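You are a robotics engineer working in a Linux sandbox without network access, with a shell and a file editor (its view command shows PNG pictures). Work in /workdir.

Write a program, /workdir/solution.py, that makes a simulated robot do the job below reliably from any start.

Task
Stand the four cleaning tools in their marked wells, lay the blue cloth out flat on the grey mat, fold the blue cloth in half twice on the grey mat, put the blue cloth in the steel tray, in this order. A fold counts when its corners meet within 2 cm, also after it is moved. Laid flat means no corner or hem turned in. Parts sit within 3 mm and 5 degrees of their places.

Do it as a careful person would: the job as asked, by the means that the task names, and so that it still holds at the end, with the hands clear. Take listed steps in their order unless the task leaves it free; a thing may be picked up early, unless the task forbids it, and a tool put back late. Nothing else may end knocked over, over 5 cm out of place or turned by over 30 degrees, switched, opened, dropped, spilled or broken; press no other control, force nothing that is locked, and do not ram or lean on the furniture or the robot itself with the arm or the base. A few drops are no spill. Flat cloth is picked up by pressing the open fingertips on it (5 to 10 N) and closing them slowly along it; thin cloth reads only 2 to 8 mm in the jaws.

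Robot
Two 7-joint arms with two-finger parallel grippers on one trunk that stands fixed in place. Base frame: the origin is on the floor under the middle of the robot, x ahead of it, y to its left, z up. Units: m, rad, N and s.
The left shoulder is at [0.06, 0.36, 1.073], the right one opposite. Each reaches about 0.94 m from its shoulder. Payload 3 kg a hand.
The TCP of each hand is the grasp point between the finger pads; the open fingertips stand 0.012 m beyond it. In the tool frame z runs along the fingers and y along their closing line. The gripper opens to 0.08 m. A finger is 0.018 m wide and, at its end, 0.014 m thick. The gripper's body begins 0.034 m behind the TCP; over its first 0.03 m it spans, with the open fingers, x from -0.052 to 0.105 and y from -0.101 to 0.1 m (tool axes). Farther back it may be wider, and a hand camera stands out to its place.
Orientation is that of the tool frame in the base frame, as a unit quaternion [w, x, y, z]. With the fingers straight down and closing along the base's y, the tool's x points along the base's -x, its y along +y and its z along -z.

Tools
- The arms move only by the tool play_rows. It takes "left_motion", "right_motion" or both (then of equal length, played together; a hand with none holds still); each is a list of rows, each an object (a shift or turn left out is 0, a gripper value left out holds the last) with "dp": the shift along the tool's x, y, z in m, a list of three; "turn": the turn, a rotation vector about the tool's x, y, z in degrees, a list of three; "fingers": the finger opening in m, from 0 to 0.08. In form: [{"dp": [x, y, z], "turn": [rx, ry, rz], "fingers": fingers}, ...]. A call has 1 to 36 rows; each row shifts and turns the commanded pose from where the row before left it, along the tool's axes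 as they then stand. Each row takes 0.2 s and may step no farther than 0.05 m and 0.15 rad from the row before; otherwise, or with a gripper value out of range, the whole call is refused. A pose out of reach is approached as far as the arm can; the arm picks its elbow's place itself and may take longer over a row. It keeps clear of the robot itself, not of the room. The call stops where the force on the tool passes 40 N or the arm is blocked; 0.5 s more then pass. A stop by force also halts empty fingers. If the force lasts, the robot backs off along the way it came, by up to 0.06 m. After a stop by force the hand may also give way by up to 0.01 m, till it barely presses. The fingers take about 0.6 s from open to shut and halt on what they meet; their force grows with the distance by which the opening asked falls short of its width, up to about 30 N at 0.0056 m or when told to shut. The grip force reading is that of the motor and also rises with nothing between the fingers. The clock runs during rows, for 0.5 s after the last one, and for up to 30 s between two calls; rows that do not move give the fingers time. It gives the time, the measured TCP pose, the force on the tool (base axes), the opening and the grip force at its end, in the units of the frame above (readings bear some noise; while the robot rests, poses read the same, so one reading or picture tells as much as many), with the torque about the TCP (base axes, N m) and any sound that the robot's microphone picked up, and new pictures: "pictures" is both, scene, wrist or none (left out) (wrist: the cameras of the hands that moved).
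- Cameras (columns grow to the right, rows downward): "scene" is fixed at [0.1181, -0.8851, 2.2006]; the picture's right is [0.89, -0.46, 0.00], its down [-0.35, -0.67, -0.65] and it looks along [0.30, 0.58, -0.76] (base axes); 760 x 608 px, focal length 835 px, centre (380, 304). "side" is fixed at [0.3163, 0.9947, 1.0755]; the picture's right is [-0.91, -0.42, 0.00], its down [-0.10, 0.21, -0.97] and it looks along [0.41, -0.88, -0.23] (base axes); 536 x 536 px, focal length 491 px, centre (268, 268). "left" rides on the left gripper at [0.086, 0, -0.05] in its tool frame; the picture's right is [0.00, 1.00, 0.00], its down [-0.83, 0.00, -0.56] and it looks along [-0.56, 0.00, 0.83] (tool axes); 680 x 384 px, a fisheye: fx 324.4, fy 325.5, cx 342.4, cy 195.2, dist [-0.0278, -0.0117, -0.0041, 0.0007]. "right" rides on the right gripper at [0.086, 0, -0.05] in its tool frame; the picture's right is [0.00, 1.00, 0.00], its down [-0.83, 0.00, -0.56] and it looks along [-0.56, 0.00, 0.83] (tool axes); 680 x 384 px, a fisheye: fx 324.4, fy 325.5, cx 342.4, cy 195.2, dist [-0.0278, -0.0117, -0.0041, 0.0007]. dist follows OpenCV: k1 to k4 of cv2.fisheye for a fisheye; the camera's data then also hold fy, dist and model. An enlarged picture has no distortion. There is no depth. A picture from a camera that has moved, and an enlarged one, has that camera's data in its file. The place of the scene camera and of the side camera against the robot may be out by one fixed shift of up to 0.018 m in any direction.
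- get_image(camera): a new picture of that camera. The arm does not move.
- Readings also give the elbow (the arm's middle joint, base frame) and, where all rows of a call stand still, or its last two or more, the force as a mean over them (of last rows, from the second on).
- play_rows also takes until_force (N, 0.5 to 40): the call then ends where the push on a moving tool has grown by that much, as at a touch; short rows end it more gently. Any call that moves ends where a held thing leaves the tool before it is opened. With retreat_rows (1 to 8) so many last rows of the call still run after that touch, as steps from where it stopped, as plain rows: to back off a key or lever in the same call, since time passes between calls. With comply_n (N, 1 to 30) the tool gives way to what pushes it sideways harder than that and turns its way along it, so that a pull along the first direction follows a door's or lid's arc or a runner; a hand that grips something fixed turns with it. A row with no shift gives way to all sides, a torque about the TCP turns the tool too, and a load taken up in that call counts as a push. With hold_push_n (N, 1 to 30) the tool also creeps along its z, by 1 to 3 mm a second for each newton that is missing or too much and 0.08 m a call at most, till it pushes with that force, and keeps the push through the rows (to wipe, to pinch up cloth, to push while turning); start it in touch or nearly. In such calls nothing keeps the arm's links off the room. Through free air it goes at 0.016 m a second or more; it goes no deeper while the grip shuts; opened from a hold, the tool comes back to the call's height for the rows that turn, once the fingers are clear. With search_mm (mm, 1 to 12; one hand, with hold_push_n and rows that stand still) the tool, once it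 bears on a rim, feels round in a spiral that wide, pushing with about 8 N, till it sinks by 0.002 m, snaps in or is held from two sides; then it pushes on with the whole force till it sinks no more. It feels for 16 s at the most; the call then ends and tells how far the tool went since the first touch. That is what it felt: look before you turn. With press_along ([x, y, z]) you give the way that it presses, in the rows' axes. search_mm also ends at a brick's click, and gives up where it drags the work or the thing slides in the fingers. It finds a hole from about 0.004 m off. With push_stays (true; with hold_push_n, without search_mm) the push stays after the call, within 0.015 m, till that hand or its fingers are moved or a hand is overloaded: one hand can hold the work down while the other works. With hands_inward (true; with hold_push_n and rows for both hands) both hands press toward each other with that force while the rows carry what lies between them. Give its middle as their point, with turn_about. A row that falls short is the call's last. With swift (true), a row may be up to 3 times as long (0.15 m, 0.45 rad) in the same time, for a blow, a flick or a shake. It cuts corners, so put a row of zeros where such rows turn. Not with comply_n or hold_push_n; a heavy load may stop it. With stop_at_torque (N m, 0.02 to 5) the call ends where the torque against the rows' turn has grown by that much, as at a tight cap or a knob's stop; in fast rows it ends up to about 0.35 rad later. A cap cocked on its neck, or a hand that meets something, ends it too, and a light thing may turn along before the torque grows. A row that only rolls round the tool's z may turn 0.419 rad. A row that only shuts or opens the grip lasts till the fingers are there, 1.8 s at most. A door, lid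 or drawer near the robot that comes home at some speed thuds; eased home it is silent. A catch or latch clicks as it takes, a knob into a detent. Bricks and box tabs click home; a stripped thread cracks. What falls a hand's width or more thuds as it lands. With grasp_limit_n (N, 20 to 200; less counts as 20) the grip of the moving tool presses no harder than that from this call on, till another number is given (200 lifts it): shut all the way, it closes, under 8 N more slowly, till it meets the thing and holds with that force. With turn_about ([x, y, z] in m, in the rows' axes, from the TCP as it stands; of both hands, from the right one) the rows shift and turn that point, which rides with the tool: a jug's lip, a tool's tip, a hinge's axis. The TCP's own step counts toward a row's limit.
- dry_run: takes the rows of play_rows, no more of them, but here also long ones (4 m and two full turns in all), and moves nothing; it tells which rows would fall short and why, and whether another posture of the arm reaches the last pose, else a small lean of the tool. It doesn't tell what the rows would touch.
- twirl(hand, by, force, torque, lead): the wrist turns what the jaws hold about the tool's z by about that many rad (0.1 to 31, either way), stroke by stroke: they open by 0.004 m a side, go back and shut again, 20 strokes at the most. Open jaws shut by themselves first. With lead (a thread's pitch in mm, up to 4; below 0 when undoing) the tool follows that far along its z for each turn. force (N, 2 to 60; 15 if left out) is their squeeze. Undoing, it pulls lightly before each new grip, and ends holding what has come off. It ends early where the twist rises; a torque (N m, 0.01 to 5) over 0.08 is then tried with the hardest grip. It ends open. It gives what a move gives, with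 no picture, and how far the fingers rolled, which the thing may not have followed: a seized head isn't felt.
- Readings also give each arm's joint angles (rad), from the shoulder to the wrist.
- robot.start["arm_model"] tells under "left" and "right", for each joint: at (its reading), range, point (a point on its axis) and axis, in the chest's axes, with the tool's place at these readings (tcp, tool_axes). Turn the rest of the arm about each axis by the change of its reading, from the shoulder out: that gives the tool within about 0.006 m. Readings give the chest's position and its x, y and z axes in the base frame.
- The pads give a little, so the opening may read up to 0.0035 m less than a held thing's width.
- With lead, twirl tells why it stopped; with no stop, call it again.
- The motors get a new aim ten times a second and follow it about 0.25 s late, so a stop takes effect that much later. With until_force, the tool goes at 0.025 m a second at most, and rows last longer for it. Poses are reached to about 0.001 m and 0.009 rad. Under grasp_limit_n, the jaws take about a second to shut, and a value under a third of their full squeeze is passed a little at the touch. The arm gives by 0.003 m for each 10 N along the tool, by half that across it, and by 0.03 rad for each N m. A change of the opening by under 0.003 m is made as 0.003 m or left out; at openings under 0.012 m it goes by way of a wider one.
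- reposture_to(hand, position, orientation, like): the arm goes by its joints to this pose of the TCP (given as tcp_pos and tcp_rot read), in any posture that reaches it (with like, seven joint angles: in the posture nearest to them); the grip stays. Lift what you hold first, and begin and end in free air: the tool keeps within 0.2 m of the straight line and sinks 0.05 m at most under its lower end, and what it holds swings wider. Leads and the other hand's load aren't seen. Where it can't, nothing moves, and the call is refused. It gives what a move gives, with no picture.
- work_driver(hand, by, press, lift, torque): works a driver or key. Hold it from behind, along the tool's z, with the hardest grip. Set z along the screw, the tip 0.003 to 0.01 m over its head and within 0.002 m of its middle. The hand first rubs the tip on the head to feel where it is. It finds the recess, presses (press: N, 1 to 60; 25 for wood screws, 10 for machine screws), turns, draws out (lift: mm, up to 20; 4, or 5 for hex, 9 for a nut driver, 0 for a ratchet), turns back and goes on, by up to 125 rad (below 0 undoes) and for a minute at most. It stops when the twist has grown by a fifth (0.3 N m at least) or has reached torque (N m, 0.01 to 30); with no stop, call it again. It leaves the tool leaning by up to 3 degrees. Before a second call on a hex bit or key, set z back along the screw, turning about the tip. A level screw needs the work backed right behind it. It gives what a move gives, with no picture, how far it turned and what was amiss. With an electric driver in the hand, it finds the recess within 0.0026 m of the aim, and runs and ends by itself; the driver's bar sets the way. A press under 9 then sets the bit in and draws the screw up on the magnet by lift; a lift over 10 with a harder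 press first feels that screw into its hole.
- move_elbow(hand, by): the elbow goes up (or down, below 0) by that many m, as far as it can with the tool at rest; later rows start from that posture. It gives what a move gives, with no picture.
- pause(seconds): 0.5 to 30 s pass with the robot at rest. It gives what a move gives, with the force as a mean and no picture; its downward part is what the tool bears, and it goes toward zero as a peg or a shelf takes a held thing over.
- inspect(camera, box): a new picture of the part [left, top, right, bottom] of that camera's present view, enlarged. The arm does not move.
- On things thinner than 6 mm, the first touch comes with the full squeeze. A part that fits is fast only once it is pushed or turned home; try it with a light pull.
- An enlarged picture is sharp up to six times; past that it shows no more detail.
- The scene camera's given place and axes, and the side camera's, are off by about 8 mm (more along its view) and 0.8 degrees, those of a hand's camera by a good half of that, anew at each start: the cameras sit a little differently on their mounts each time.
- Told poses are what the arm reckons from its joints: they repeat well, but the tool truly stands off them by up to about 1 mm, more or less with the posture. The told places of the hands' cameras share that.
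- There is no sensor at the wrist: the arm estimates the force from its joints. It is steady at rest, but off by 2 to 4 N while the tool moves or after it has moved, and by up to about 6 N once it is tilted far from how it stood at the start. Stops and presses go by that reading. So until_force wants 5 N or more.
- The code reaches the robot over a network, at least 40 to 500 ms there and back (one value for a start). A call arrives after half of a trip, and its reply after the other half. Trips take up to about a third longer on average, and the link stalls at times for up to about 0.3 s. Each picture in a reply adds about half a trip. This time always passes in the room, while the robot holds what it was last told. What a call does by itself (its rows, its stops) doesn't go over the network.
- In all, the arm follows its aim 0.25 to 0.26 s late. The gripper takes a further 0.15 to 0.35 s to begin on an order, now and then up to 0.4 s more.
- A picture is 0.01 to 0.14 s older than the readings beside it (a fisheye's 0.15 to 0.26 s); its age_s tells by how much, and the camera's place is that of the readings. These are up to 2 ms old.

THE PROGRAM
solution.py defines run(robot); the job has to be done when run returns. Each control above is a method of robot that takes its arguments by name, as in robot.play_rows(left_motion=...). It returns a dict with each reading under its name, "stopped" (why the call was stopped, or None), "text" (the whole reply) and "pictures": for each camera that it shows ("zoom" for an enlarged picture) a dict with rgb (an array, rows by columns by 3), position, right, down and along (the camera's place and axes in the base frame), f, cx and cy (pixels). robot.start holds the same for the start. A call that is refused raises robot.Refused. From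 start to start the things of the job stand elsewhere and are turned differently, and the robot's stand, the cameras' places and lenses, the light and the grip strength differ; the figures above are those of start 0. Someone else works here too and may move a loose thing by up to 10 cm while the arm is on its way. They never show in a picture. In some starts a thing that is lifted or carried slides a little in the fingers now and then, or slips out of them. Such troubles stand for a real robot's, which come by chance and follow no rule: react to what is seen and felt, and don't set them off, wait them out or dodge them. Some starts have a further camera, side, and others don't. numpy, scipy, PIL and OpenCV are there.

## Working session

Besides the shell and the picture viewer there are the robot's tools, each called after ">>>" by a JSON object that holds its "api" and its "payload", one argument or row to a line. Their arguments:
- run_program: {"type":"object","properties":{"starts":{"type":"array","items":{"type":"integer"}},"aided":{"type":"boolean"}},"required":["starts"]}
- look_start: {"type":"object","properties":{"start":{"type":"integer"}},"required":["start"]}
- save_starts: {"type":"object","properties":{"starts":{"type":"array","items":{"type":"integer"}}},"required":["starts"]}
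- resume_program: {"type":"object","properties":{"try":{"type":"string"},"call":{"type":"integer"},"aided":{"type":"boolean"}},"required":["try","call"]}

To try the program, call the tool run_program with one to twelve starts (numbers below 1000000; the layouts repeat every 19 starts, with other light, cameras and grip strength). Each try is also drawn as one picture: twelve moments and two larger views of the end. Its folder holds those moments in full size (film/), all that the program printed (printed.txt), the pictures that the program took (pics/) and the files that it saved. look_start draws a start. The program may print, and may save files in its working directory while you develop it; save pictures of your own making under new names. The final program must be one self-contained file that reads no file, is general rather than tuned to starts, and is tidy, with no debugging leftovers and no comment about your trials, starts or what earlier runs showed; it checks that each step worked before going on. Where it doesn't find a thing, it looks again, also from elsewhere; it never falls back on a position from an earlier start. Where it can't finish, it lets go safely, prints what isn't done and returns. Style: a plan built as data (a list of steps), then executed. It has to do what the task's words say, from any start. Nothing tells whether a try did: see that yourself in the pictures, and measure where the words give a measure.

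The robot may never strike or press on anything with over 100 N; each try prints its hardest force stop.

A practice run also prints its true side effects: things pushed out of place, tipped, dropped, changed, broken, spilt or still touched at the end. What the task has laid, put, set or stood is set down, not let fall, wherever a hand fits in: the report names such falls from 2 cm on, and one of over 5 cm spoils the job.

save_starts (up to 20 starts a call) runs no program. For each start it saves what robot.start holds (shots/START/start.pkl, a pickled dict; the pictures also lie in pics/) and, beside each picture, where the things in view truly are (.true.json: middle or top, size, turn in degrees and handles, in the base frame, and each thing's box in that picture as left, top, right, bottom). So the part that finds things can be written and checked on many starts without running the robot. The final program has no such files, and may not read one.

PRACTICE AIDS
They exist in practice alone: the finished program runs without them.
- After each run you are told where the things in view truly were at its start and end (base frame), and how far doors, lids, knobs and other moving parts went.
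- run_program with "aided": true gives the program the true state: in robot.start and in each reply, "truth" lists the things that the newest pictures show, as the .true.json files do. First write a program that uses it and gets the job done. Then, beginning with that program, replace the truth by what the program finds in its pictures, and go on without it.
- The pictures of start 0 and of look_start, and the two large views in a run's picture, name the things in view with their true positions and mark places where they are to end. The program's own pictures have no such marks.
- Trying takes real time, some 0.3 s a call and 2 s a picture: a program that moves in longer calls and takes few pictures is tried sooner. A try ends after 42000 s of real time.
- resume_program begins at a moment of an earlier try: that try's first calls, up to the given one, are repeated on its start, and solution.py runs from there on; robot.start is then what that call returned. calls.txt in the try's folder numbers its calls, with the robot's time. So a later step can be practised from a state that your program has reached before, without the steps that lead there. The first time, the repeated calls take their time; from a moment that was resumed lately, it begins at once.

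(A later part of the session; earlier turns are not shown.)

```bash
cd /workdir && cat dev/p/70_cloth.py
```

```text
# ---------------------------------------------------------------------------- handling the cloth

PINCH = 0.04            # how far the fingers are open before they pinch
TOUCH = 0.015           # the height of the TCP when the fingertips rest on the cloth
LANE = -0.026           # the cloth lies this far to the left of the mat's middle, clear of the tools
FLAT_PLACE, HALF_PLACE, PACKET_PLACE = vec(-0.017, LANE, 0), vec(-0.1, LANE, 0), vec(-0.1, LANE - 0.069, 0)
CLOTH_SEARCHES = (vec(-0.2, -0.33, 0.33), vec(-0.24, -0.05, 0.36), vec(-0.05, -0.3, 0.36), vec(-0.3, -0.42, 0.36))
TRAY_AREA = vec(0.145, -0.325, 0)       # the middle of the area in which the tray is sought
TRAY_SEARCHES = (vec(-0.085, 0, 0.3), vec(-0.16, 0.08, 0.34), vec(-0.16, -0.1, 0.34))
HEM_GRIP = 0.012        # a hem is pinched this far in, so that the outer finger comes down beside it
MIDDLE_GRIP = {"left": 0.137, "right": 0.134}       # from the far hem; the slant makes up for the second fold's
OVERLAP = 0.007         # the upper layers draw back by this much when they bend round the second fold
PACKET_DIAGONAL = 0.193
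OVERHANG = 0.036        # so far the packet's corner can stand out over the bench without drooping
CLAMP_BEARING = 78      # the way the fingers point when they take that corner
CLAMP_POSTURE = (-2.0, 1.1, 1.25, 2.35, -0.1, 1.0, -3.45)       # leaves the joints room for the way to the tray

# Paths of both hands as (x from the mat's middle, height, rows). The hanging hem meets the mat
# at a shallow slope, so that it trails and is not turned under.
LAY_PATH = ((-0.1, 0.3, 9), (0.14, 0.28, 8), (0.14, 0.264, 2), (0.095, 0.243, 3), (0.06, 0.222, 2),
            (0.013, 0.183, 3), (-0.055, 0.118, 4), (-0.1, 0.055, 3), (-0.125, 0.019, 3))
FOLD_PATH = ((-0.001, 0.145, 9), (-0.031, 0.121, 5), (-0.119, 0.043, 7), (-0.149, 0.019, 3))


def abreast(hand, point, height, inward=X):
    """A pose for work with both hands on a hem: the cameras are on the outer sides."""
    return Pose(level(point) + height * Z, bearing(inward) - 90 * SIDE[hand])


class ClothHands:
    """The looks and moves that all work on the cloth is made of."""

    def __init__(self, arms, scene):
        self.arms, self.scene = arms, scene

    def see(self, poses, middle, reach=0.26):
        """Gives the cloth's outline as seen from some poses, and from higher up if need be."""
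        self.arms.rise(HANDS, 0.13)
        views = []
        for more in (0, 0.1):
            views += self.arms.look_from({hand: pose.moved(more * Z) for hand, pose in poses.items()})
            cloth = find_cloth(views, middle, reach + more, reach + more)
            if cloth and cloth.whole:
                self.scene.cloth = cloth
                return cloth
        raise Trouble("the cloth is not where it should be")

    def see_with_both(self, middle, inward=X):
        aside = 0.11 * np.cross(Z, inward)
        return self.see({hand: abreast(hand, middle + SIDE[hand] * aside, 0.23, inward) for hand in HANDS}, middle)

    def search(self):
        """Looks for the cloth all over the bench, with the right hand."""
        park(self.arms, self.scene, HANDS)
        views = []
        for place in CLOTH_SEARCHES:
            views += self.arms.look_from({"right": Pose(self.scene.mat + place, 0)})
            cloth = find_cloth(views, self.scene.mat - 0.18 * Y, 0.3, 0.41)
            if cloth and cloth.whole:
                return cloth
        raise Trouble("the cloth is not to be seen")

    def glide(self, ways, counts):
        """Leads hands that hold the cloth through their poses."""
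        reachable = {hand: [self.arms.in_reach(hand, pose) for pose in way] for hand, way in ways.items()}
        self.arms.follow(reachable, counts, persist=True)

    def shift(self, hands, shifts, counts):
        """Moves the hands to places given from where they are."""
        self.glide({hand: [self.arms.pose(hand).moved(shift) for shift in shifts] for hand in hands}, counts)

    def holds(self, hand):
        return 0.0006 < self.arms.opening(hand) < 0.018

    def check_hold(self, hands):
        if not all(map(self.holds, hands)):
            raise Trouble("the cloth is not in the fingers")

    def bear_down(self, poses, opening, force, run_up=0 * X):
        """Sets the fingertips on the cloth and presses them down. With a run-up, they come in
        low from that side."""
        if min(clearance(pose.at_height(TOUCH), opening, self.scene.obstacles()) for pose in poses.values()) < 0:
            raise Trouble("there is no room for the hands on the cloth")
        self.arms.move({hand: pose.moved(run_up).at_height(0.13) for hand, pose in poses.items()}, fingers=opening)
        ways = {hand: [pose.moved(run_up).at_height(0.029), pose.at_height(0.024), pose.at_height(TOUCH + 0.004)]
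                for hand, pose in poses.items()}
        self.arms.follow(ways, [3, 1 + int(np.linalg.norm(run_up) / 0.012), 1])
        self.arms.press(poses, force)

    def iron(self, spots, run_up=0 * X):
        """Presses some spots of the cloth flat."""
        self.bear_down(spots, 0, 6, run_up)
        self.arms.press(spots, 15)
        self.shift(spots, [0.06 * Z], [2])

    def stroke(self, ways, counts, force):
        """Slides the fingertips along, pressing all the while."""
        flat = {hand: [pose.at_height(self.arms.pose(hand).at[2]) for pose in way] for hand, way in ways.items()}
        self.arms.follow(flat, counts, hold_push_n=force)
        self.shift(ways, [0.06 * Z], [3])

    def pinch(self, grips, opening=PINCH, draw=0 * X, pace=1):
        """Closes the pressed fingertips along the cloth, in steps of so many rows each. With a
        direction to draw in, the finger ahead stays where it is and the other one scoops."""
        widths = [opening, *np.arange(opening - 0.004, 0.0035, -0.004).repeat(pace), 0, 0, 0, 0]
        for _ in range(2):
            self.bear_down(grips, opening, 8)
            rows = {hand: [{"fingers": float(after),
                            "dp": (grip.axes.T @ draw * (before - after) / 2 + 0.00002 * (-1) ** k * X).tolist()}
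                           for k, (before, after) in enumerate(zip(widths, widths[1:]))]
                    for hand, grip in grips.items()}
            self.arms.play(rows, persist=True, hold_push_n=8)
            grips = {hand: grip for hand, grip in grips.items() if not self.holds(hand)}
            if not grips:
                return
        raise Trouble("the fingers did not get hold of the cloth")

    def undo_pinch(self, steps, drift=0 * X):
        """Opens both hands step by step while they press, which draws the cloth flat, and lifts them."""
        self.arms.press(HANDS, 5)
        self.arms.play({hand: [{"dp": (self.arms.pose(hand).axes.T @ drift).tolist(), "fingers": 0.005 * k}
                               for k in range(1, steps + 1)] + [{}] for hand in HANDS}, persist=True, hold_push_n=5)
        self.shift(HANDS, [0.03 * Z, 0.15 * Z], [2, 3])

    def recover(self):
        """Lays down what the hands hold, and lifts them clear."""
        holding, mat = list(filter(self.holds, HANDS)), self.scene.mat
        if holding:
            poses = {hand: self.arms.pose(hand) for hand in holding}
            room = mat + vec(-0.17, -0.42, 0.02), mat + vec(-0.05, 0.1, 0.02)
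            ends = {hand: [Pose(np.clip(pose.at - pose.at[2] * X, *room), pose.yaw)] for hand, pose in poses.items()}
            self.arms.play(self.arms.rows(ends, [20]), persist=True, until_force=10)
            self.arms.set_fingers(holding, PINCH)
        self.arms.rise(HANDS, 0.16)


class Folding(ClothHands):
    """Lays the cloth out on the mat and folds it."""

    def smooth_back(self, ends, inward):
        """Strokes what lies on top of the heap away from the hem."""
        start = Pose(ends["left"] + 0.087 * inward + 0.069 * np.cross(inward, Z), bearing(inward) + 90)
        self.bear_down({"right": start}, 0, 5)
        self.stroke({"right": [start.moved(0.07 * inward)]}, [7], 5)

    def find_heap(self):
        """Finds the cloth, and pulls it to the right if just its near left corner lies on the
        mat: pinched at the mat's edge, that corner would be bent up."""
        heap = self.search()
        ends, inward = heap.near_hem()
        on_mat = {hand: end - self.scene.mat + MAT_HALF for hand, end in ends.items()}
        if on_mat["right"][1] < 0 and -0.004 < on_mat["left"][1] < 0.03 and on_mat["left"][0] > -0.04:
            start = abreast("right", ends["right"] + 0.02 * inward + 0.07 * np.cross(Z, inward), 0, inward)
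            self.bear_down({"right": start}, 0, 5)
            self.stroke({"right": [start.moved(-(on_mat["left"][1] + 0.016) * Y)]}, [5], 5)
            heap = self.search()
        return heap

    def draw_over_mat(self, grips, path, turn=0):
        """Leads both hands along a path over the mat, as far apart as they gripped. The path
        may be turned about its end."""
        span, last, ahead = apart(grips["left"].at, grips["right"].at) + 0.001, path[-1][0], heading(turn)
        middle = self.scene.mat + vec(last, LANE, 0)
        ends = {hand: middle + SIDE[hand] * span / 2 * np.cross(Z, ahead) for hand in HANDS}
        self.glide({hand: [abreast(hand, end + (x - last) * ahead, height, ahead) for x, height, _ in path]
                    for hand, end in ends.items()}, [count for _, _, count in path])

    def lay_out(self):
        """Lifts the cloth by the ends of a hem, and draws it over the mat as it comes down."""
        heap = self.find_heap()
        ends, inward = heap.near_hem()
        if heap.area < 0.8 * CLOTH ** 2:
            self.smooth_back(ends, inward)
        ends, inward = self.see_with_both((ends["left"] + ends["right"]) / 2 + 0.06 * inward, inward).near_hem()
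        along = np.cross(Z, inward)
        grips = {hand: abreast(hand, ends[hand] + HEM_GRIP * inward - 0.015 * SIDE[hand] * along, 0, inward)
                 for hand in HANDS}
        self.pinch(grips, pace=4)       # slowly, so that the corners beside the fingers stay down
        self.glide({hand: [grip.at_height(0.06), grip.moved(0.03 * inward + 0.3 * Z)]
                    for hand, grip in grips.items()}, [3, 9])
        self.check_hold(HANDS)
        self.draw_over_mat(grips, LAY_PATH, 1)
        self.undo_pinch(8, -0.003 * X)
        self.iron_near_corners()

    def spread_near_corners(self):
        """Draws the near corners apart till they are in line with the far ones."""
        far, ahead, left = self.far_hem()
        starts, ways = {}, {}
        for hand in HANDS:
            corner, outward = self.scene.cloth.corner(-1, SIDE[hand]), SIDE[hand] * left
            starts[hand] = abreast(hand, corner + 0.016 * ahead - 0.04 * outward, 0)
            ways[hand] = [starts[hand].moved(np.clip((far[hand] - corner) @ outward, 0, 0.03) * outward)]
        self.bear_down(starts, 0, 4)
        self.stroke(ways, [5], 4)

    def iron_near_corners(self):
        """Presses the marks of the pinch out."""
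        cloth = self.see_with_both(self.scene.mat + FLAT_PLACE)
        if not cloth.is_full_square():
            self.spread_near_corners()
            cloth = self.see_with_both(self.scene.mat + FLAT_PLACE)
        spots = {hand: cloth.corner(-1, SIDE[hand]) + 0.014 * cloth.ahead - 0.009 * SIDE[hand] * cloth.left
                 for hand in HANDS}
        self.iron({hand: abreast(hand, spot, 0) for hand, spot in spots.items()})

    def check_flat(self):
        cloth = self.see_with_both(self.scene.mat + FLAT_PLACE)
        if not cloth.within(self.scene.mat, MAT_HALF + 0.003):
            raise Trouble("the cloth is not all on the mat")
        if not cloth.is_full_square():
            raise Trouble("a corner or hem of the cloth is turned in")

    def far_hem(self):
        """The far corners by hand, and the directions ahead and to the left that they give."""
        far = {hand: self.scene.cloth.corner(1, SIDE[hand]) for hand in HANDS}
        left = unit(far["left"] - far["right"])
        return far, np.cross(left, Z), left

    def off_middle(self, hand):
        """How much longer the side hem is on one side of a pinch than on the other."""
        view, pose, steps = self.arms.look(hand), self.arms.pose(hand), np.arange(-0.15, 0.15, 0.001)
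        line = level(pose.at) + CLOTH_TOP * Z + 0.008 * heading(pose.yaw) + np.outer(steps, heading(pose.yaw + 90))
        blue = steps[blueness(view.colours(line)) > 0.16]
        return abs(blue.min() + blue.max())

    def fold_first(self):
        """Lifts the cloth by the ends of its middle line, so that it hangs double, and lays it down."""
        far, ahead, left = self.far_hem()
        spots = {hand: far[hand] - MIDDLE_GRIP[hand] * ahead - 0.016 * SIDE[hand] * left for hand in HANDS}
        grips = {hand: self.arms.in_reach(hand, abreast(hand, spot, TOUCH, ahead)) for hand, spot in spots.items()}
        self.pinch(grips)
        if max(map(self.off_middle, HANDS)) > 0.016:
            self.undo_pinch(12)
            raise Trouble("the fingers have not got the cloth by its middle")
        self.glide({hand: [grip.at_height(0.05), grip.at_height(0.15)] for hand, grip in grips.items()}, [3, 6])
        self.check_hold(HANDS)
        self.draw_over_mat(grips, FOLD_PATH)
        self.arms.set_fingers(HANDS, 0.05)
        self.shift(HANDS, [0.004 * Z] + [vec(-0.045, 0, height) for height in (0.004, 0.034, 0.13)], [1, 4, 2, 3])

    def check_half(self):
        middle = self.scene.mat + HALF_PLACE
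        cloth = self.see({"left": abreast("left", middle + 0.06 * Y, 0.21),
                          "right": abreast("right", middle + vec(0.05, -0.28, 0), 0.24)}, middle)
        if not (0.125 < cloth.size[0] < 0.158 and 0.26 < cloth.size[1] < 0.292):
            raise Trouble("the corners of the first fold do not meet")

    def fold_second(self):
        """Scoops up the left end of the folded cloth and turns it over on to the right end."""
        far, ahead, left = self.far_hem()
        sites = far["left"] - np.outer(np.linspace(0.059, 0.079, 7), ahead) + CLOTH_TOP * Z
        edge = level(np.median(trace(self.scene.cloth.views[0], sites, np.tile(left, (7, 1)), 0.012, blueness)[0], 0))
        yaw, taken = bearing(ahead), 0.036
        radius = CLOTH / 2 - taken

        def arc(foot, angles):
            return [Pose(foot + radius * np.cos(np.radians(angle)) * left
                         + (0.022 + 0.85 * radius * np.sin(np.radians(angle))) * Z, yaw) for angle in angles]

        self.pinch({"left": Pose(edge - 0.0155 * left, yaw).leant(1.6, bearing(-left))}, 0.041, -left)
        self.glide({"left": arc(level(self.arms.pose("left").at) - radius * left, (15, 30, 50, 70, 90))}, [2] * 5)
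        self.check_hold(["left"])
        right_end = find_cloth([self.arms.look("right")], far["right"] - 0.05 * ahead, 0.12, 0.06)
        corner = right_end.outermost(ahead - left) if right_end else far["right"]
        self.glide({"right": [PARKED["right"].moved(self.scene.mat)]}, [1])
        end = Pose(corner - 0.062 * ahead + (taken - OVERLAP) * left + 0.032 * Z, yaw)
        self.glide({"left": arc(level(end.at) + radius * left, (110, 130, 150)) + [end]}, [2, 1, 1, 4])
        self.arms.set_fingers(["left"], 0.04)
        self.shift(["left"], [0.004 * Z, 0.002 * Z - 0.051 * left, 0.058 * Z - 0.051 * left], [1, 6, 3])


class Stowing(ClothHands):
    """Takes the folded cloth, here called the packet, to the tray. A pinch from above would
    spread its layers, so its open corner is slid over the bench's edge and clamped there."""

    def see_packet(self, pose, middle):
        packet = self.see({"right": pose}, middle, 0.2)
        if not 0.12 < min(packet.size) <= max(packet.size) < 0.168:
            raise Trouble("the corners of the second fold do not meet")
        return packet

    def check_packet(self):
        park(self.arms, self.scene, ["left"])
        middle = self.scene.mat + PACKET_PLACE
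        self.see_packet(Pose(middle + 0.2 * Z, 0).leant(20, 180), middle)

    def iron_open_corner(self):
        """Presses the four corners together; the low way in unrolls a tip that curls up."""
        packet = self.scene.cloth
        inward = unit(packet.left - packet.ahead)
        self.iron({"right": Pose(packet.corner(1, -1) + 0.016 * inward, bearing(inward))}, 0.105 * inward)

    def locate_tray(self, views=()):
        """Finds the tray in the views at hand, or else in new ones."""
        area = self.scene.mat + TRAY_AREA
        tray = views and find_tray(views, area)
        for place in TRAY_SEARCHES:
            if not tray:
                views = [*views, *self.arms.look_from({"right": Pose(area + place, 0).leant(15, 0)})]
                tray = find_tray(views, area)
        if not tray:
            raise Trouble("the tray is not to be seen")
        self.scene.tray = tray

    def over_edge(self, y):
        """The pose from which the right camera looks straight down at the bench's edge."""
        return Pose(vec(self.scene.mat[0] - 0.105, y + 0.075, 0.25), 90).leant(10, -90)

    def slide_to_edge(self):
        """Turns the packet's open corner to the right and slides it out over the bench's edge."""
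        packet, mat = self.scene.cloth, self.scene.mat
        view, = self.arms.look_from({"right": self.over_edge(mat[1] - 0.52)})
        self.scene.edge = find_right_edge(view, mat + vec(-0.105, -0.38, 0))
        outward = unit(packet.ahead - packet.left)
        start = Pose(packet.corner(1, -1) - PACKET_DIAGONAL / 2 * outward, bearing(-outward))
        end = vec(mat[0] - 0.105, self.scene.edge - OVERHANG, 0) + PACKET_DIAGONAL / 2 * heading(CLAMP_BEARING)
        self.bear_down({"right": start}, 0.07, 5)
        way = [Pose(vec(end[0], start.at[1] - 0.12, 0), CLAMP_BEARING), Pose(end, CLAMP_BEARING)]
        self.stroke({"right": way}, [12, 20], 5)

    def overhang(self):
        """Looks at the packet; gives its open corner and how far that stands out."""
        middle = vec(self.scene.mat[0] - 0.1, self.scene.edge + 0.06, 0)
        corner = self.see_packet(self.over_edge(self.scene.edge - OVERHANG), middle).outermost(-heading(CLAMP_BEARING))
        return corner, self.scene.edge - corner[1]

    def check_at_edge(self):
        if not 0.027 < self.overhang()[1] < 0.05:
            raise Trouble("the cloth's corner does not stand out over the bench as it should")

    def clamp_corner(self):
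        """Takes the open corner by its faces, with the hand nearly level, and lifts the packet.
        Gives the length that hangs down."""
        corner, overhang = self.overhang()
        inward, depth = heading(CLAMP_BEARING), min(0.022, overhang - 0.015)
        hanging = PACKET_DIAGONAL - depth

        def pose(along, height, tilt):
            return Pose(corner + (depth + along) * inward + height * Z, CLAMP_BEARING + 90).leant(tilt, CLAMP_BEARING)

        way_in = [pose(-0.09, 0.13, 70), pose(-0.066, 0.026, 70), pose(0, 0.002, 70)]
        way_up = [pose(0.003, 0.032, 70), pose(0.045, 0.11, 62), pose(hanging - 0.05, hanging + 0.05, 60)]
        self.arms.reposture("right", pose(-0.09, 0.2, 70), CLAMP_POSTURE)
        self.arms.follow({"right": way_in}, [2, 4, 5], 0.06)
        self.arms.set_fingers(["right"], 0)
        self.check_hold(["right"])
        self.arms.follow({"right": way_up}, [3, 6, 8], persist=True)
        self.check_hold(["right"])
        return hanging

    def put_in_tray(self):
        """Lowers the packet's tip over the far right corner, and draws it in toward the near left one."""
        self.locate_tray()
        hanging = self.clamp_corner()
        tray, turn = self.scene.tray
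        back = heading(turn - 45)
        end = tray + (0.117 - hanging) * back
        path = ((hanging - 0.035, hanging + 0.045, 65, 22), (hanging - 0.004, hanging + 0.004, 65, 22),
                (hanging - 0.03, hanging - 0.024, 55, 15), (0.06, 0.072, 33, 5), (0.025, 0.042, 22, 0),
                (0, 0.028, 14, 0))
        way = [Pose(end + along * back + height * Z, turn + 45 + veer).leant(tilt, turn - 45 + veer)
               for along, height, tilt, veer in path]
        nearer = next((shift for shift in np.arange(0, 0.022, 0.002)
                       if self.arms.reaches("right", way[1].moved(-shift * X))), 0.022) * X
        way = [pose.moved(-nearer) for pose in way]
        self.arms.follow({"right": way[:2] + [self.arms.in_reach("right", pose) for pose in way[2:]]},
                         [10, 4, 2, 6, 3, 3], persist=True)
        self.arms.set_fingers(["right"], 0.03)
        sweep = 0.5 * nearer - 0.025 * back
        way_out = [0.006 * Z, 0.008 * Z + sweep, 0.03 * Z + 1.3 * sweep, 0.06 * Z + 1.3 * sweep]
        self.shift(["right"], way_out, [1, 4, 2, 1])

    def check_in_tray(self):
        tray, _ = self.scene.tray
        packet = self.see({"right": Pose(tray + vec(-0.1, 0, 0.26), 0)}, tray, 0.2)
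        self.locate_tray(packet.views)
        if apart(packet.middle, self.scene.tray[0]) > 0.07:
            raise Trouble("the cloth is not in the tray")

    def check_tidy(self):
        """Judges the packet without touching it: on the tray's floor its layers slide apart."""
        packet, (tray, turn) = self.scene.cloth, self.scene.tray
        view = packet.views[-1]
        at_rim = view.points(view.pixels(packet.rim + CLOTH_TOP * Z), TRAY_RIM)
        if abs((at_rim - tray) @ turned(turn * Z))[:, :2].max() > TRAY_HALF + 0.003:
            raise Trouble("a part of the cloth lies on the tray's rim")
        if max(packet.size) > 0.185:
            raise Trouble("the folds have come open in the tray")
```

View /workdir/dev/o.jpg

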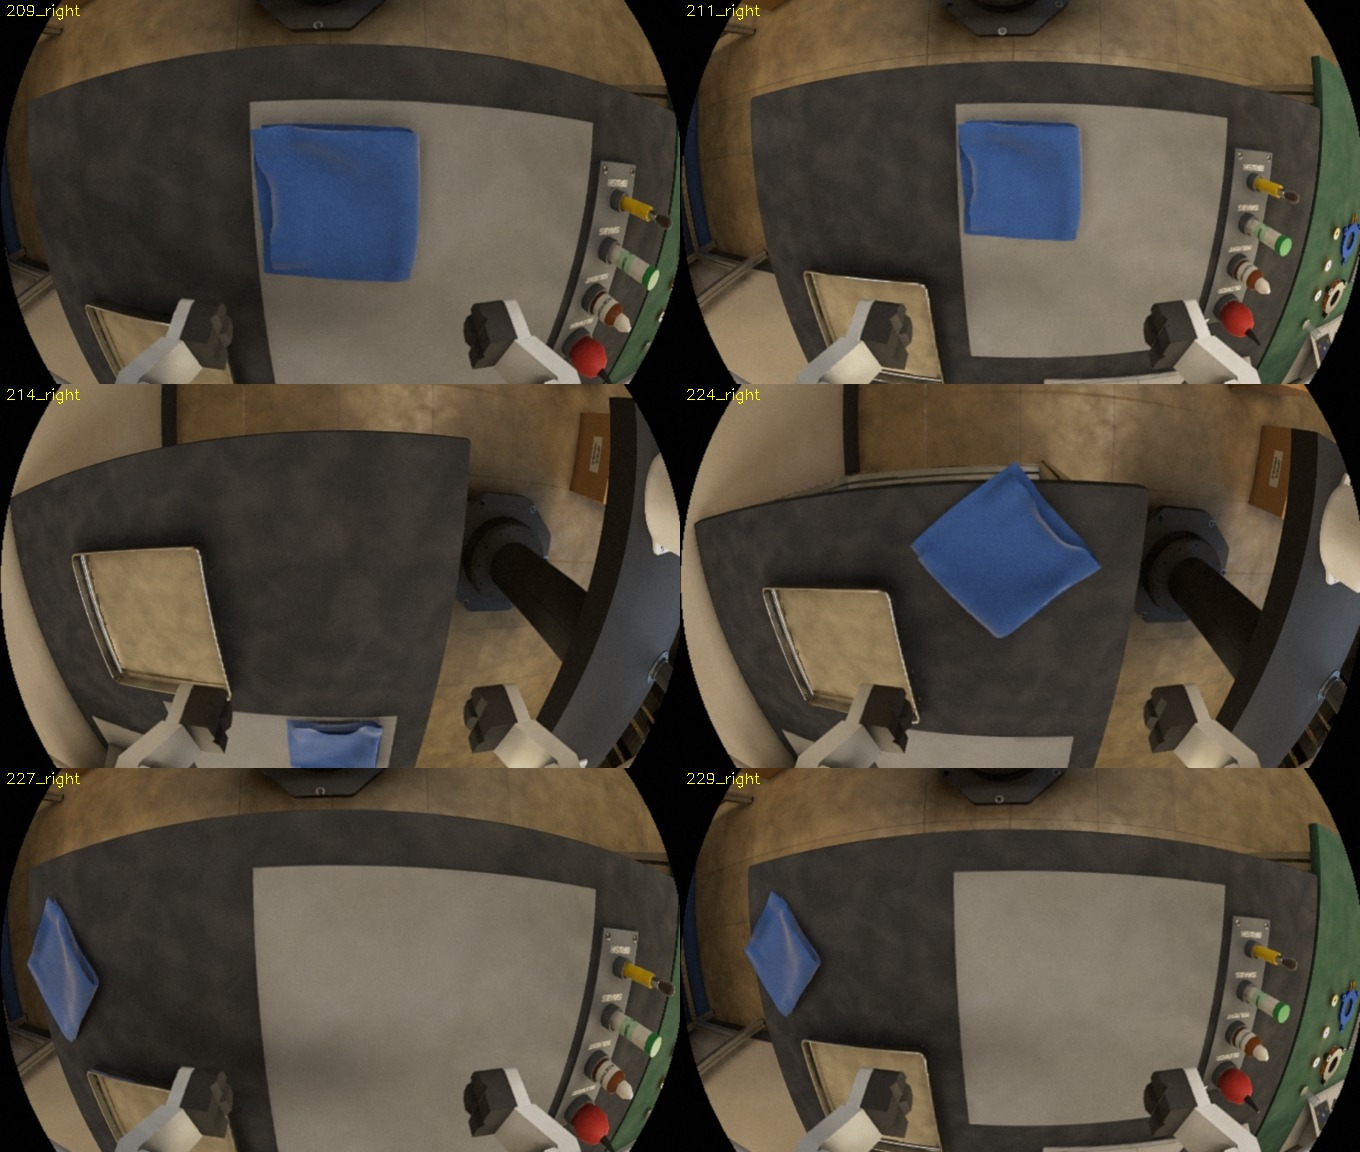

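```bash
cd /workdir && cat dev/p/60_cloth_sight.py dev/p/90_plan.py; ls runs | tail -30
```

```text
# ---------------------------------------------------------------------------- finding the cloth and the tray

CLOTH = 0.276           # the length of a hem
CLOTH_TOP = 0.003
TRAY_HALF = 0.105
TRAY_RIM = 0.025


def blueness(colours):
    return (colours[..., 2] - colours[..., 0]) / (colours[..., 2] + colours[..., 0] + 0.15)


def from_above(views, grid, tone):
    """A tone at each point, by the view that looks down on it most steeply; nan where none does."""
    slants = [np.where(view.shows(grid.points), unit(grid.points - view.camera()[0])[..., 2], 0) for view in views]
    tones = np.array([tone(view.colours(grid.points)) for view in views])
    return np.where(np.min(slants, 0) < -0.5, np.take_along_axis(tones, np.argmin(slants, 0)[None], 0)[0], np.nan)


class Outline:
    """The cloth as seen from above: the points of its rim, and the smallest rectangle round it."""

    def __init__(self, rim, whole, views):
        self.rim, self.whole, self.views = rim, whole, views
        self.contour = rim[:, :2].astype(np.float32)
        self.area = cv2.contourArea(self.contour)
        middle, _, turn = cv2.minAreaRect(self.contour * 1000)
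        self.middle = level(middle) / 1000
        self.ahead, self.left = heading(wrap(turn, 90)), heading(wrap(turn, 90) + 90)
        self.size = np.ptp(rim @ self.ahead), np.ptp(rim @ self.left)

    def outermost(self, direction):
        extent = self.rim @ unit(direction)
        return self.rim[extent > extent.max() - 0.0007].mean(0)

    def corner(self, ahead, left):
        return self.outermost(ahead * self.ahead + left * self.left)

    def angle_at(self, point, radius=0.025):
        """The angle that the cloth fills round a point of its rim."""
        return 2 * sum(self.inside(point + radius * heading(angle)) > 0 for angle in range(0, 360, 2))

    def is_full_square(self):
        """Whether the whole cloth shows, with straight hems of full length and sharp corners."""
        corners = np.array([self.corner(*signs) for signs in ((-1, -1), (1, -1), (1, 1), (-1, 1))])
        hems = np.roll(corners, -1, 0) - corners
        bulge = max(((self.rim - corner) @ np.cross(unit(hem), Z)).max() for corner, hem in zip(corners, hems))
        return (self.area > 0.93 * CLOTH ** 2 and np.linalg.norm(hems, axis=1).min() > CLOTH - 0.02
                and bulge < 0.014 and max(map(self.angle_at, corners)) <= 112)

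    def within(self, middle, half):
        """Whether the cloth lies inside a rectangle."""
        return (abs(self.rim - middle) <= half).all()

    def inside(self, point):
        """How far a point lies inside the rim; below 0 if it is outside."""
        return cv2.pointPolygonTest(self.contour, (float(point[0]), float(point[1])), True)

    def near_hem(self):
        """The two points on the robot's side that look most like the ends of a hem that lies
        straight: by hand, and with the direction that leads from the hem into the cloth."""
        tips = {tuple(self.outermost(heading(angle))) for angle in range(0, 360, 15)}

        def likeness(ends):
            right, left = np.array(ends)
            span, along = apart(right, left), unit(left - right)
            inward = np.cross(along, Z)
            if inward[0] < 0.4 or not 0.17 < span < CLOTH + 0.012:
                return -np.inf
            hem = [abs(self.inside(point)) < 0.005 for point in np.linspace(right, left, 20)]
            sides = [abs(self.inside(end + step * inward)) < 0.005 for end in (right, left) for step in (0.012, 0.024)]
            behind = max((right - self.rim) @ inward)
            return np.mean(hem) + 0.4 * np.mean(sides) + 8 * min(span, CLOTH - 0.008) - 8 * behind + 0.3 * inward[0]

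        ends = max(itertools.permutations(tips, 2), key=likeness)
        if likeness(ends) == -np.inf:
            raise Trouble("the cloth offers nothing to take it by")
        right, left = np.array(ends)
        return {"left": left, "right": right}, np.cross(unit(left - right), Z)


def find_cloth(views, middle, reach_x, reach_y):
    """The outline of the largest blue patch on the bench, or None."""
    grid = Grid(level(middle) + CLOTH_TOP * Z, reach_x, reach_y, 0.0008)
    blue = from_above(views, grid, blueness)
    unseen = cv2.dilate(np.pad(np.isnan(blue)[1:-1, 1:-1], 1, constant_values=True).astype(np.uint8), np.ones((5, 5)))
    mask = cv2.morphologyEx((np.nan_to_num(blue) > 0.16).astype(np.uint8), cv2.MORPH_OPEN, np.ones((3, 3)))
    patches = cv2.findContours(mask, cv2.RETR_EXTERNAL, cv2.CHAIN_APPROX_NONE)[0]
    patch = max(patches, key=cv2.contourArea, default=None)
    if patch is None or cv2.contourArea(patch) * grid.step ** 2 < 0.004:
        return None
    columns, rows = patch[:, 0].T
    return Outline(grid.place(rows, columns) - CLOTH_TOP * Z, not unseen[rows, columns].any(), views)


def find_tray(views, middle):
    """The middle and the turn of the tray, or None."""
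    rim, normals = outline(np.zeros(3), vec(TRAY_HALF, TRAY_HALF, 0), 12)
    grid = Grid(level(middle) + TRAY_RIM * Z, 0.26, 0.26, 0.002)
    return find_shape(views, grid, rim, normals, range(-42, 46, 3), 0.003)


def find_right_edge(view, start):
    """The y of the bench's right edge, which is sought from a bare point of the bench on."""
    points = level(start) + np.arange(0, 0.4, 0.0005)[:, None, None] * -Y + np.linspace(-0.05, 0.05, 21)[:, None] * X
    colours = np.median(view.colours(points), 1)
    unlike = np.linalg.norm(colours - np.median(colours[:60], 0), axis=1) * view.shows(points).all(1)
    beyond = np.flatnonzero(np.convolve(unlike > 0.12, np.ones(30), "valid") == 30)
    if not len(beyond):
        raise Trouble("the bench's edge is not to be seen")
    return points[beyond[0], 0, 1]
# ---------------------------------------------------------------------------- the plan

@dataclass
class Step:
    """An action with its check, and the way to free the hands after trouble. A step that
    builds on the one before it goes back to that one if its result does not hold any more."""
    goal: str
    action: callable
    recover: callable
    check: callable = lambda: None
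    tries: int = 3
    builds_on: bool = False


def make_plan(robot):
    arms, scene = Arms(robot), Scene()
    racking, folding, stowing = Racking(arms, scene), Folding(arms, scene), Stowing(arms, scene)
    lift_hands = partial(arms.rise, HANDS, 0.2)
    return [
        Step("find the mat and the wells", partial(survey, arms, scene), lift_hands),
        Step("stand the four tools in their wells", racking.stand_all, racking.recover, tries=10),
        Step("set the right camera by the mat", partial(set_right_camera, arms, scene), lift_hands),
        Step("lay the cloth out flat on the mat", folding.lay_out, folding.recover, folding.check_flat, tries=4),
        Step("fold the cloth in half", folding.fold_first, folding.recover, folding.check_half, builds_on=True),
        Step("fold the cloth in half again", folding.fold_second, folding.recover, stowing.check_packet,
             builds_on=True),
        Step("press the corners together", stowing.iron_open_corner, lift_hands, stowing.check_packet, builds_on=True),
        Step("slide the cloth to the bench's edge", stowing.slide_to_edge, stowing.recover, stowing.check_at_edge,
             builds_on=True),
        Step("put the cloth in the tray", stowing.put_in_tray, stowing.recover, stowing.check_in_tray, builds_on=True),
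        Step("leave the cloth folded inside the tray, with the hands clear", partial(park, arms, scene, HANDS),
             lift_hands, stowing.check_tidy, tries=2),
    ]


def works(robot, *actions):
    """Runs some actions; tells whether they all went without trouble."""
    try:
        for action in actions:
            action()
    except (Trouble, robot.Refused, ValueError) as trouble:     # a fit to an empty picture gives a ValueError
        print("Trouble:", trouble)
        return False
    return True


def run(robot):
    plan, index = make_plan(robot), 0
    while index < len(plan) and plan[index].tries > 0:
        step = plan[index]
        step.tries -= 1
        if works(robot, step.action, step.check):
            index += 1
            continue
        works(robot, step.recover)
        while plan[index].builds_on and not works(robot, plan[index - 1].check):
            index -= 1
    for step in plan[index:]:
        print("Not done:", step.goal)
    if index == len(plan):
        print("The job is done.")
076_start202
076_start203
076_start204
076_start205
076_start206
076_start207
076_start208
076_start209
076_start210
076_start211
077_start78
078_start78
079_start78
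080_start78
081_start78
082_start78
083_start78
084_start78
085_start212
085_start213
085_start214
085_start215
085_start216
085_start217
085_start218
085_start219
085_start220
085_start221
085_start222
085_start223
```

```bash
cd /workdir && cat dev/p/10_core.py; cat dev/pick.py dev/mkres.py dev/build.sh
```

```text
"""Stands four cleaning tools in their wells, then lays out, folds and puts away a cloth.

Places are given as (x, y, height): x and y in the robot's base frame, the height above the
bench top. Lengths are in metres and angles in degrees. All is found with the hand cameras.
"""
import itertools
import re
from dataclasses import dataclass, field
from functools import cached_property, partial
from operator import itemgetter

import cv2
import numpy as np
from scipy.ndimage import gaussian_filter1d
from scipy.optimize import least_squares
from scipy.spatial.transform import Rotation

X, Y, Z = np.eye(3)
HANDS = ("left", "right")
SIDE = {"left": 1, "right": -1}

SHOULDER = {hand: np.array([0.06, 0.36 * SIDE[hand], 1.073]) for hand in HANDS}
WRIST_REACH = 0.708             # farthest distance of the wrist from the shoulder
FINGERTIP = 0.012               # the fingertips stand this far beyond the TCP
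USUAL_BENCH_HEIGHT = 0.74       # where the search for the bench top begins
WIDE_OPEN = 0.08
CAMERA = np.array([0.086, 0, -0.05])      # the hand camera's place in the hand
OUT_OF_REACH = "a pose is out of reach"


class Trouble(Exception):
    """A step did not work out."""


# ---------------------------------------------------------------------------- geometry

def vec(*values):
    return np.array(values, float)


def unit(v):
    return v / (np.linalg.norm(v, axis=-1, keepdims=True) + 1e-15)


def level(p):
    """The point of the bench top under p."""
    return vec(p[0], p[1], 0)


def apart(p, q):
    """Distance as seen from above."""
    return float(np.hypot(p[0] - q[0], p[1] - q[1]))


def heading(angle):
    return vec(np.cos(np.radians(angle)), np.sin(np.radians(angle)), 0)


def bearing(v):
    return float(np.degrees(np.arctan2(v[1], v[0])))


def wrap(angle, period=360):
    return (angle + period / 2) % period - period / 2


def turned(rotation_vector):
    return Rotation.from_rotvec(rotation_vector, degrees=True).as_matrix()


@dataclass(frozen=True)
class Pose:
    """A hand's pose. At yaw 0 the fingers close along y and the camera is on the near side;
    the tilt is a level rotation vector that swings the fingers away from straight down."""
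    at: np.ndarray
    yaw: float
    tilt: np.ndarray = field(default_factory=lambda: np.zeros(3))

    @staticmethod
    def of(at, axes, near_yaw):
        swing = np.cross(-Z, axes[:, 2])
        tilt = unit(swing) * np.degrees(np.arctan2(np.linalg.norm(swing), -axes[2, 2]))
        return Pose(at, near_yaw + wrap(bearing(turned(-tilt) @ -axes[:, 0]) - near_yaw), tilt)

    @cached_property
    def axes(self):
        return turned(self.tilt) @ turned(self.yaw * Z) @ np.diag([-1.0, 1.0, -1.0])

    def to(self, at):
        return Pose(at, self.yaw, self.tilt)

    def moved(self, shift):
        return self.to(self.at + shift)

    def at_height(self, height):
        return self.to(level(self.at) + height * Z)

    def leant(self, angle, toward):
        """The same pose with the fingers swung by an angle toward a bearing."""
        return Pose(self.at, self.yaw, self.tilt + angle * np.cross(heading(toward), Z))

    def blend(self, other, share):
        return Pose(self.at + share * (other.at - self.at),
                    self.yaw + share * (other.yaw - self.yaw),
                    self.tilt + share * (other.tilt - self.tilt))


# ---------------------------------------------------------------------------- cameras

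class View:
    """A picture of a hand camera, with the correction of that camera's mount."""

    def __init__(self, arms, hand, picture):
        self.arms, self.hand, self.picture = arms, hand, picture
        self.tool_axes = arms.pose(hand).axes
        self.rgb = np.asarray(picture["rgb"], np.float32)

    def camera(self):
        """The camera's place, and its axes (right, down, along) as columns."""
        mount, told = self.arms.mount[self.hand], self.picture
        place = told["position"] + self.tool_axes @ mount[:3] - self.arms.bench_height * Z
        axes = np.column_stack([told["right"], told["down"], told["along"]])
        return place, turned(self.tool_axes @ mount[3:]) @ axes

    def _lens(self, angle):
        return angle * np.polyval([*self.picture["dist"][::-1], 1], angle ** 2)

    def pixels(self, points):
        place, axes = self.camera()
        x, y, z = np.moveaxis((points - place) @ axes, -1, 0)
        radius = np.hypot(x, y) + 1e-12
        scale = self._lens(np.minimum(np.arctan2(radius, z), 1.3)) / radius
        told = self.picture
        return np.stack([told["cx"] + told["f"] * x * scale,
                         told["cy"] + told["fy"] * y * scale], -1)

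    def rays(self, pixels):
        told = self.picture
        x, y = (pixels[..., 0] - told["cx"]) / told["f"], (pixels[..., 1] - told["cy"]) / told["fy"]
        radius = np.hypot(x, y) + 1e-12
        table = np.linspace(0, 1.3, 400)
        angle = np.interp(radius, self._lens(table), table)
        scale = np.sin(angle) / radius
        return np.stack([x * scale, y * scale, np.cos(angle)], -1) @ self.camera()[1].T

    def points(self, pixels, height):
        """Where the pixels' rays meet a level plane."""
        place, rays = self.camera()[0], self.rays(pixels)
        return place + rays * ((height - place[2]) / rays[..., 2])[..., None]

    def shows(self, points):
        """Which points lie inside the lens's circle and are not hidden by the hand."""
        u, v = np.moveaxis(self.pixels(points), -1, 0)
        u, rows = u - self.picture["cx"], self.rgb.shape[0]
        return ((np.hypot(u, v - self.picture["cy"]) < 325) & (v > 2)
                & (v < np.where(abs(u) < 70, rows - 12, 268)))

    def colours(self, points):
        """White-balanced colours at an array of points."""
        pixels = self.pixels(points).reshape(-1, 2)
        table = np.resize(pixels, (len(pixels) // 1000 + 1, 1000, 2)).astype(np.float32)
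        colours = cv2.remap(self.rgb, table, None, cv2.INTER_LINEAR).reshape(-1, 3)[:len(pixels)]
        return colours.reshape(points.shape) / self.arms.grey[self.hand]


class Grid:
    """A level raster of points round a centre; rows run along x and columns along y."""

    def __init__(self, centre, reach_x, reach_y, step):
        self.step = step
        half_x, half_y = round(reach_x / step), round(reach_y / step)
        self.origin = centre - step * vec(half_x, half_y, 0)
        rows, columns = np.mgrid[:2 * half_x + 1, :2 * half_y + 1]
        self.points = self.place(rows, columns)

    def place(self, row, column):
        return self.origin + self.step * (np.multiply.outer(row, X) + np.multiply.outer(column, Y))

    def best(self, score):
        return self.place(*np.unravel_index(np.argmax(score), score.shape))


# ---------------------------------------------------------------------------- arms

class Arms:
    """Moves both hands and takes their pictures."""

    def __init__(self, robot):
        self.robot, self.reply = robot, robot.start
        self.bench_height = USUAL_BENCH_HEIGHT
        self.mount = {hand: np.zeros(6) for hand in HANDS}
        self.grey = {hand: np.full(3, 140.0, np.float32) for hand in HANDS}
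        self.yaw = dict.fromkeys(HANDS, 0.0)

    def pose(self, hand):
        w, x, y, z = self.reply[hand + "_tcp_rot"]
        axes = Rotation.from_quat([x, y, z, w]).as_matrix()
        return Pose.of(self.reply[hand + "_tcp_pos"] - self.bench_height * Z, axes, self.yaw[hand])

    def opening(self, hand):
        return self.reply[hand + "_opening"]

    def push(self, hand):
        return self.reply[hand + "_force"][2]

    def reaches(self, hand, pose, limit=WRIST_REACH):
        fingers = pose.axes[:, 2]
        arm = pose.at + self.bench_height * Z - 0.207 * fingers - SHOULDER[hand]
        along = arm @ fingers
        return np.hypot(along, np.linalg.norm(arm - along * fingers) - 0.088) < limit

    @staticmethod
    def allowed_yaw(hand, pose):
        """The yaw nearest to the pose's that the wrist allows, with some room to spare."""
        limits = bearing(pose.at - SHOULDER[hand]) + SIDE[hand] * vec(-185, 100)
        return np.clip(pose.yaw, *sorted(limits))

    def in_reach(self, hand, pose):
        """The pose, leant outward no more than the arm needs."""
        outward = bearing(pose.at - SHOULDER[hand])
        for angle in range(0, 50, 2):
            if self.reaches(hand, pose.leant(angle, outward)):
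                break
        return pose.leant(angle, outward)

    def play(self, rows, pictures="none", persist=False, **options):
        """Plays rows for one hand or both, and gives the reason if they were stopped. With
        persist, they go on when a hold seems lost: thin cloth hardly shows in the jaws."""
        done, total = 0, len(next(iter(rows.values())))
        while done < total:
            part = {hand + "_motion": motion[done:done + 36] for hand, motion in rows.items()}
            last = done + 36 >= total
            self.reply = self.robot.play_rows(**part, pictures=pictures if last else "none", **options)
            for hand in rows:       # the yaw is counted on past half a turn, from the rows' middle
                self.yaw[hand] -= sum(row["turn"][2] for row in part[hand + "_motion"] if "turn" in row) / 2
                self.yaw[hand] = self.pose(hand).yaw
            stop = self.reply["stopped"] or (OUT_OF_REACH if "out of reach" in self.reply["text"] else None)
            row = re.search(r"row (\d+)", stop or "")
            if stop and not (persist and "left the tool" in stop):
                return stop
            done += int(row.group(1)) if row else 36
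        return None

    def rows(self, ways, counts, fingers=None):
        """Rows that lead each hand through its poses, with at least so many rows a leg."""
        now = {hand: self.pose(hand) for hand in ways}
        rows = {hand: [] for hand in ways}
        for leg, count in enumerate(counts):
            for hand, way in ways.items():
                start, goal = now[hand], way[leg]
                angle = np.hypot(goal.yaw - start.yaw, np.linalg.norm(goal.tilt - start.tilt))
                count = max(count, int(np.linalg.norm(goal.at - start.at) / 0.048) + 1, int(angle / 7.5) + 1)
            for hand, way in ways.items():
                poses = [now[hand].blend(way[leg], k / count) for k in range(count + 1)]
                for before, after in zip(poses, poses[1:]):
                    turn = Rotation.from_matrix(before.axes.T @ after.axes).as_rotvec(degrees=True)
                    row = {"dp": (before.axes.T @ (after.at - before.at)).tolist(), "turn": turn.tolist()}
                    rows[hand].append(row if fingers is None else {**row, "fingers": float(fingers)})
                now[hand] = way[leg]
        return rows

    def follow(self, ways, counts, fingers=None, roughly=False, **options):
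        """Leads the hands through free air. A stop on the way is trouble, and so is a pose
        out of reach, unless it is enough to get there roughly."""
        stop = self.play(self.rows(ways, counts, fingers), **options)
        if stop and not (roughly and stop == OUT_OF_REACH):
            raise Trouble(stop)

    def move(self, goals, step=0.04, fingers=None, **options):
        count = max(np.linalg.norm(goal.at - self.pose(hand).at) for hand, goal in goals.items()) / step
        self.follow({hand: [goal] for hand, goal in goals.items()}, [int(count) + 1], fingers, **options)

    def reposture(self, hand, pose, joints):
        """Takes a hand to a pose through free air, in the posture nearest to some joint angles."""
        orientation = np.roll(Rotation.from_matrix(pose.axes).as_quat(), 1)
        self.reply = self.robot.reposture_to(hand=hand, position=(pose.at + self.bench_height * Z).tolist(),
                                             orientation=orientation.tolist(), like=list(joints))
        self.yaw[hand] = pose.yaw
        if self.reply["stopped"]:
            raise Trouble(self.reply["stopped"])

    def rise(self, hands, height, fingers=None):
        low = [hand for hand in hands if self.pose(hand).at[2] < height - 0.005]
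        if low:
            self.move({hand: self.in_reach(hand, self.pose(hand).at_height(height)) for hand in low},
                      0.03, fingers)

    def set_fingers(self, hands, opening, **options):
        self.play({hand: [{"fingers": float(opening)}] for hand in hands}, persist=True, **options)

    def press(self, hands, force):
        for _ in range(4):
            self.play({hand: [{}] * 4 for hand in hands}, persist=True, hold_push_n=force)
            if min(self.push(hand) for hand in hands) > 0.75 * force:
                return

    def look(self, hand):
        """A picture from where the hand is."""
        self.play({hand: [{}]}, pictures="wrist", persist=True)
        return View(self, hand, self.reply["pictures"][hand])

    def look_from(self, poses):
        """Pictures from a pose of one hand or of both, with the fingers out of the way."""
        goals = {hand: self.in_reach(hand, Pose(pose.at, self.allowed_yaw(hand, pose), pose.tilt))
                 for hand, pose in poses.items()}
        self.move(goals, 0.048, WIDE_OPEN, roughly=True)
        self.play({hand: [{}] for hand in poses}, pictures="wrist")
        return [View(self, hand, self.reply["pictures"][hand]) for hand in poses]
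import cv2,numpy as np,sys
run=sys.argv[1]; ims=[]
for n in sys.argv[2:]:
    i=cv2.imread(f'/workdir/runs/{run}/pics/{n}.png'); i=cv2.resize(i,(680,384)); cv2.putText(i,n,(5,15),0,0.5,(0,255,255)); ims.append(i)
if len(ims)%2: ims.append(ims[0]*0)
cv2.imwrite('/workdir/dev/o.jpg',np.vstack([np.hstack(ims[i:i+2]) for i in range(0,len(ims),2)]),[1,92])
import pickle,sys,numpy as np
run,call=sys.argv[1],int(sys.argv[2])
V=[v for v in pickle.load(open(f'runs/{run}/views.pkl','rb')) if v['n']<=call]; v=V[-1]
try: mat=pickle.load(open(f'runs/{run}/notes.pkl','rb'))[0][4]
except Exception: mat=np.array(v['truth']['grey mat'].get('top'))*[1,1,0]
yaw={h:[w['yaw'] for w in V if w['hand']==h][-1] for h in('left','right')}
open('dev/x_res.py','w').write(f'''def _setup(robot):
    arms, scene = Arms(robot), Scene()
    arms.mount={{h:np.array(m) for h,m in { {h:m.tolist() for h,m in v['mount'].items()} }.items()}}
    arms.grey={{h:np.array(m,'f4') for h,m in { {h:m.tolist() for h,m in v['grey'].items()} }.items()}}
    arms.bench_height={float(v['bench'])}
    scene.mat=vec(*{mat.tolist()}); scene.leaflet=np.array([[2.,2,2]]); scene.wells={{TOOLS[0]:vec(2,2,0)}}
    arms.yaw={ {h:float(y) for h,y in yaw.items()} }
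    return arms,scene
''')
#!/bin/bash
# build.sh [extra dev file]: concatenates dev/p/*.py (and the extra) into solution.py
cd /workdir; python3 - "$@" <<'PY'
import glob,sys,ast
s='\n\n'.join(open(f).read().rstrip('\n')+'\n' for f in sorted(glob.glob('dev/p/*.py'))+sys.argv[1:])
ast.parse(s); open('solution.py','w').write(s); print(s.count('\n'),'lines')
PY
date
```

```bash
cd /workdir && ls runs/085_start218 runs/085_start218/pics | head -40; cat runs/085_start218/printed.txt; sed -n 175,195p runs/085_start218/calls.txt | cut -c1-400; cat runs/085_start218/pics/224_right.json
```

```text
runs/085_start218:
calls.txt
film
film.png
pics
printed.txt
solution.py

runs/085_start218/pics:
000_left.json
000_left.png
000_right.json
000_right.png
000_scene.json
000_scene.png
000_side.json
000_side.png
005_left.json
005_left.png
008_left.json
008_left.png
010_left.json
010_left.png
013_left.json
013_left.png
015_left.json
015_left.png
018_left.json
018_left.png
022_left.json
022_left.png
024_left.json
024_left.png
027_left.json
027_left.png
030_left.json
030_left.png
038_left.json
038_left.png
041_left.json
Trouble: the cloth's corner does not stand out over the bench as it should
Trouble: the cloth is not where it should be
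Trouble: the cloth is not where it should be
Trouble: the cloth is not where it should be
Trouble: the cloth is not where it should be
Trouble: a pose is out of reach
Trouble: a pose is out of reach
Trouble: a pose is out of reach
Not done: lay the cloth out flat on the mat
Not done: fold the cloth in half
Not done: fold the cloth in half again
Not done: press the corners together
Not done: slide the cloth to the bench's edge
Not done: put the cloth in the tray
Not done: leave the cloth folded inside the tray, with the hands clear
175 337.0 s play_rows
176 337.8 s play_rows
177 341.3 s play_rows
178 342.1 s play_rows
179 345.5 s play_rows
180 347.1 s play_rows
181 348.4 s play_rows
182 349.8 s play_rows
183 356.8 s play_rows
184 358.8 s play_rows
185 359.8 s play_rows
186 360.9 s play_rows
187 361.7 s play_rows
188 362.6 s play_rows
189 365.8 s play_rows
190 366.6 s play_rows
191 367.9 s play_rows
192 368.7 s play_rows
193 369.9 s play_rows
194 371.1 s play_rows
195 371.9 s play_rows
{"position": [0.5636, -0.4059, 1.0552], "right": [-1.0, 0.0003, -0.0026], "down": [-0.0009, 0.9115, 0.4112], "along": [0.0025, 0.4112, -0.9115], "f": 324.4, "cx": 342.4, "cy": 195.2, "fy": 325.5, "dist": [-0.0278, -0.0117, -0.0041, 0.0007], "model": "fisheye", "age_s": 0.247}
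```

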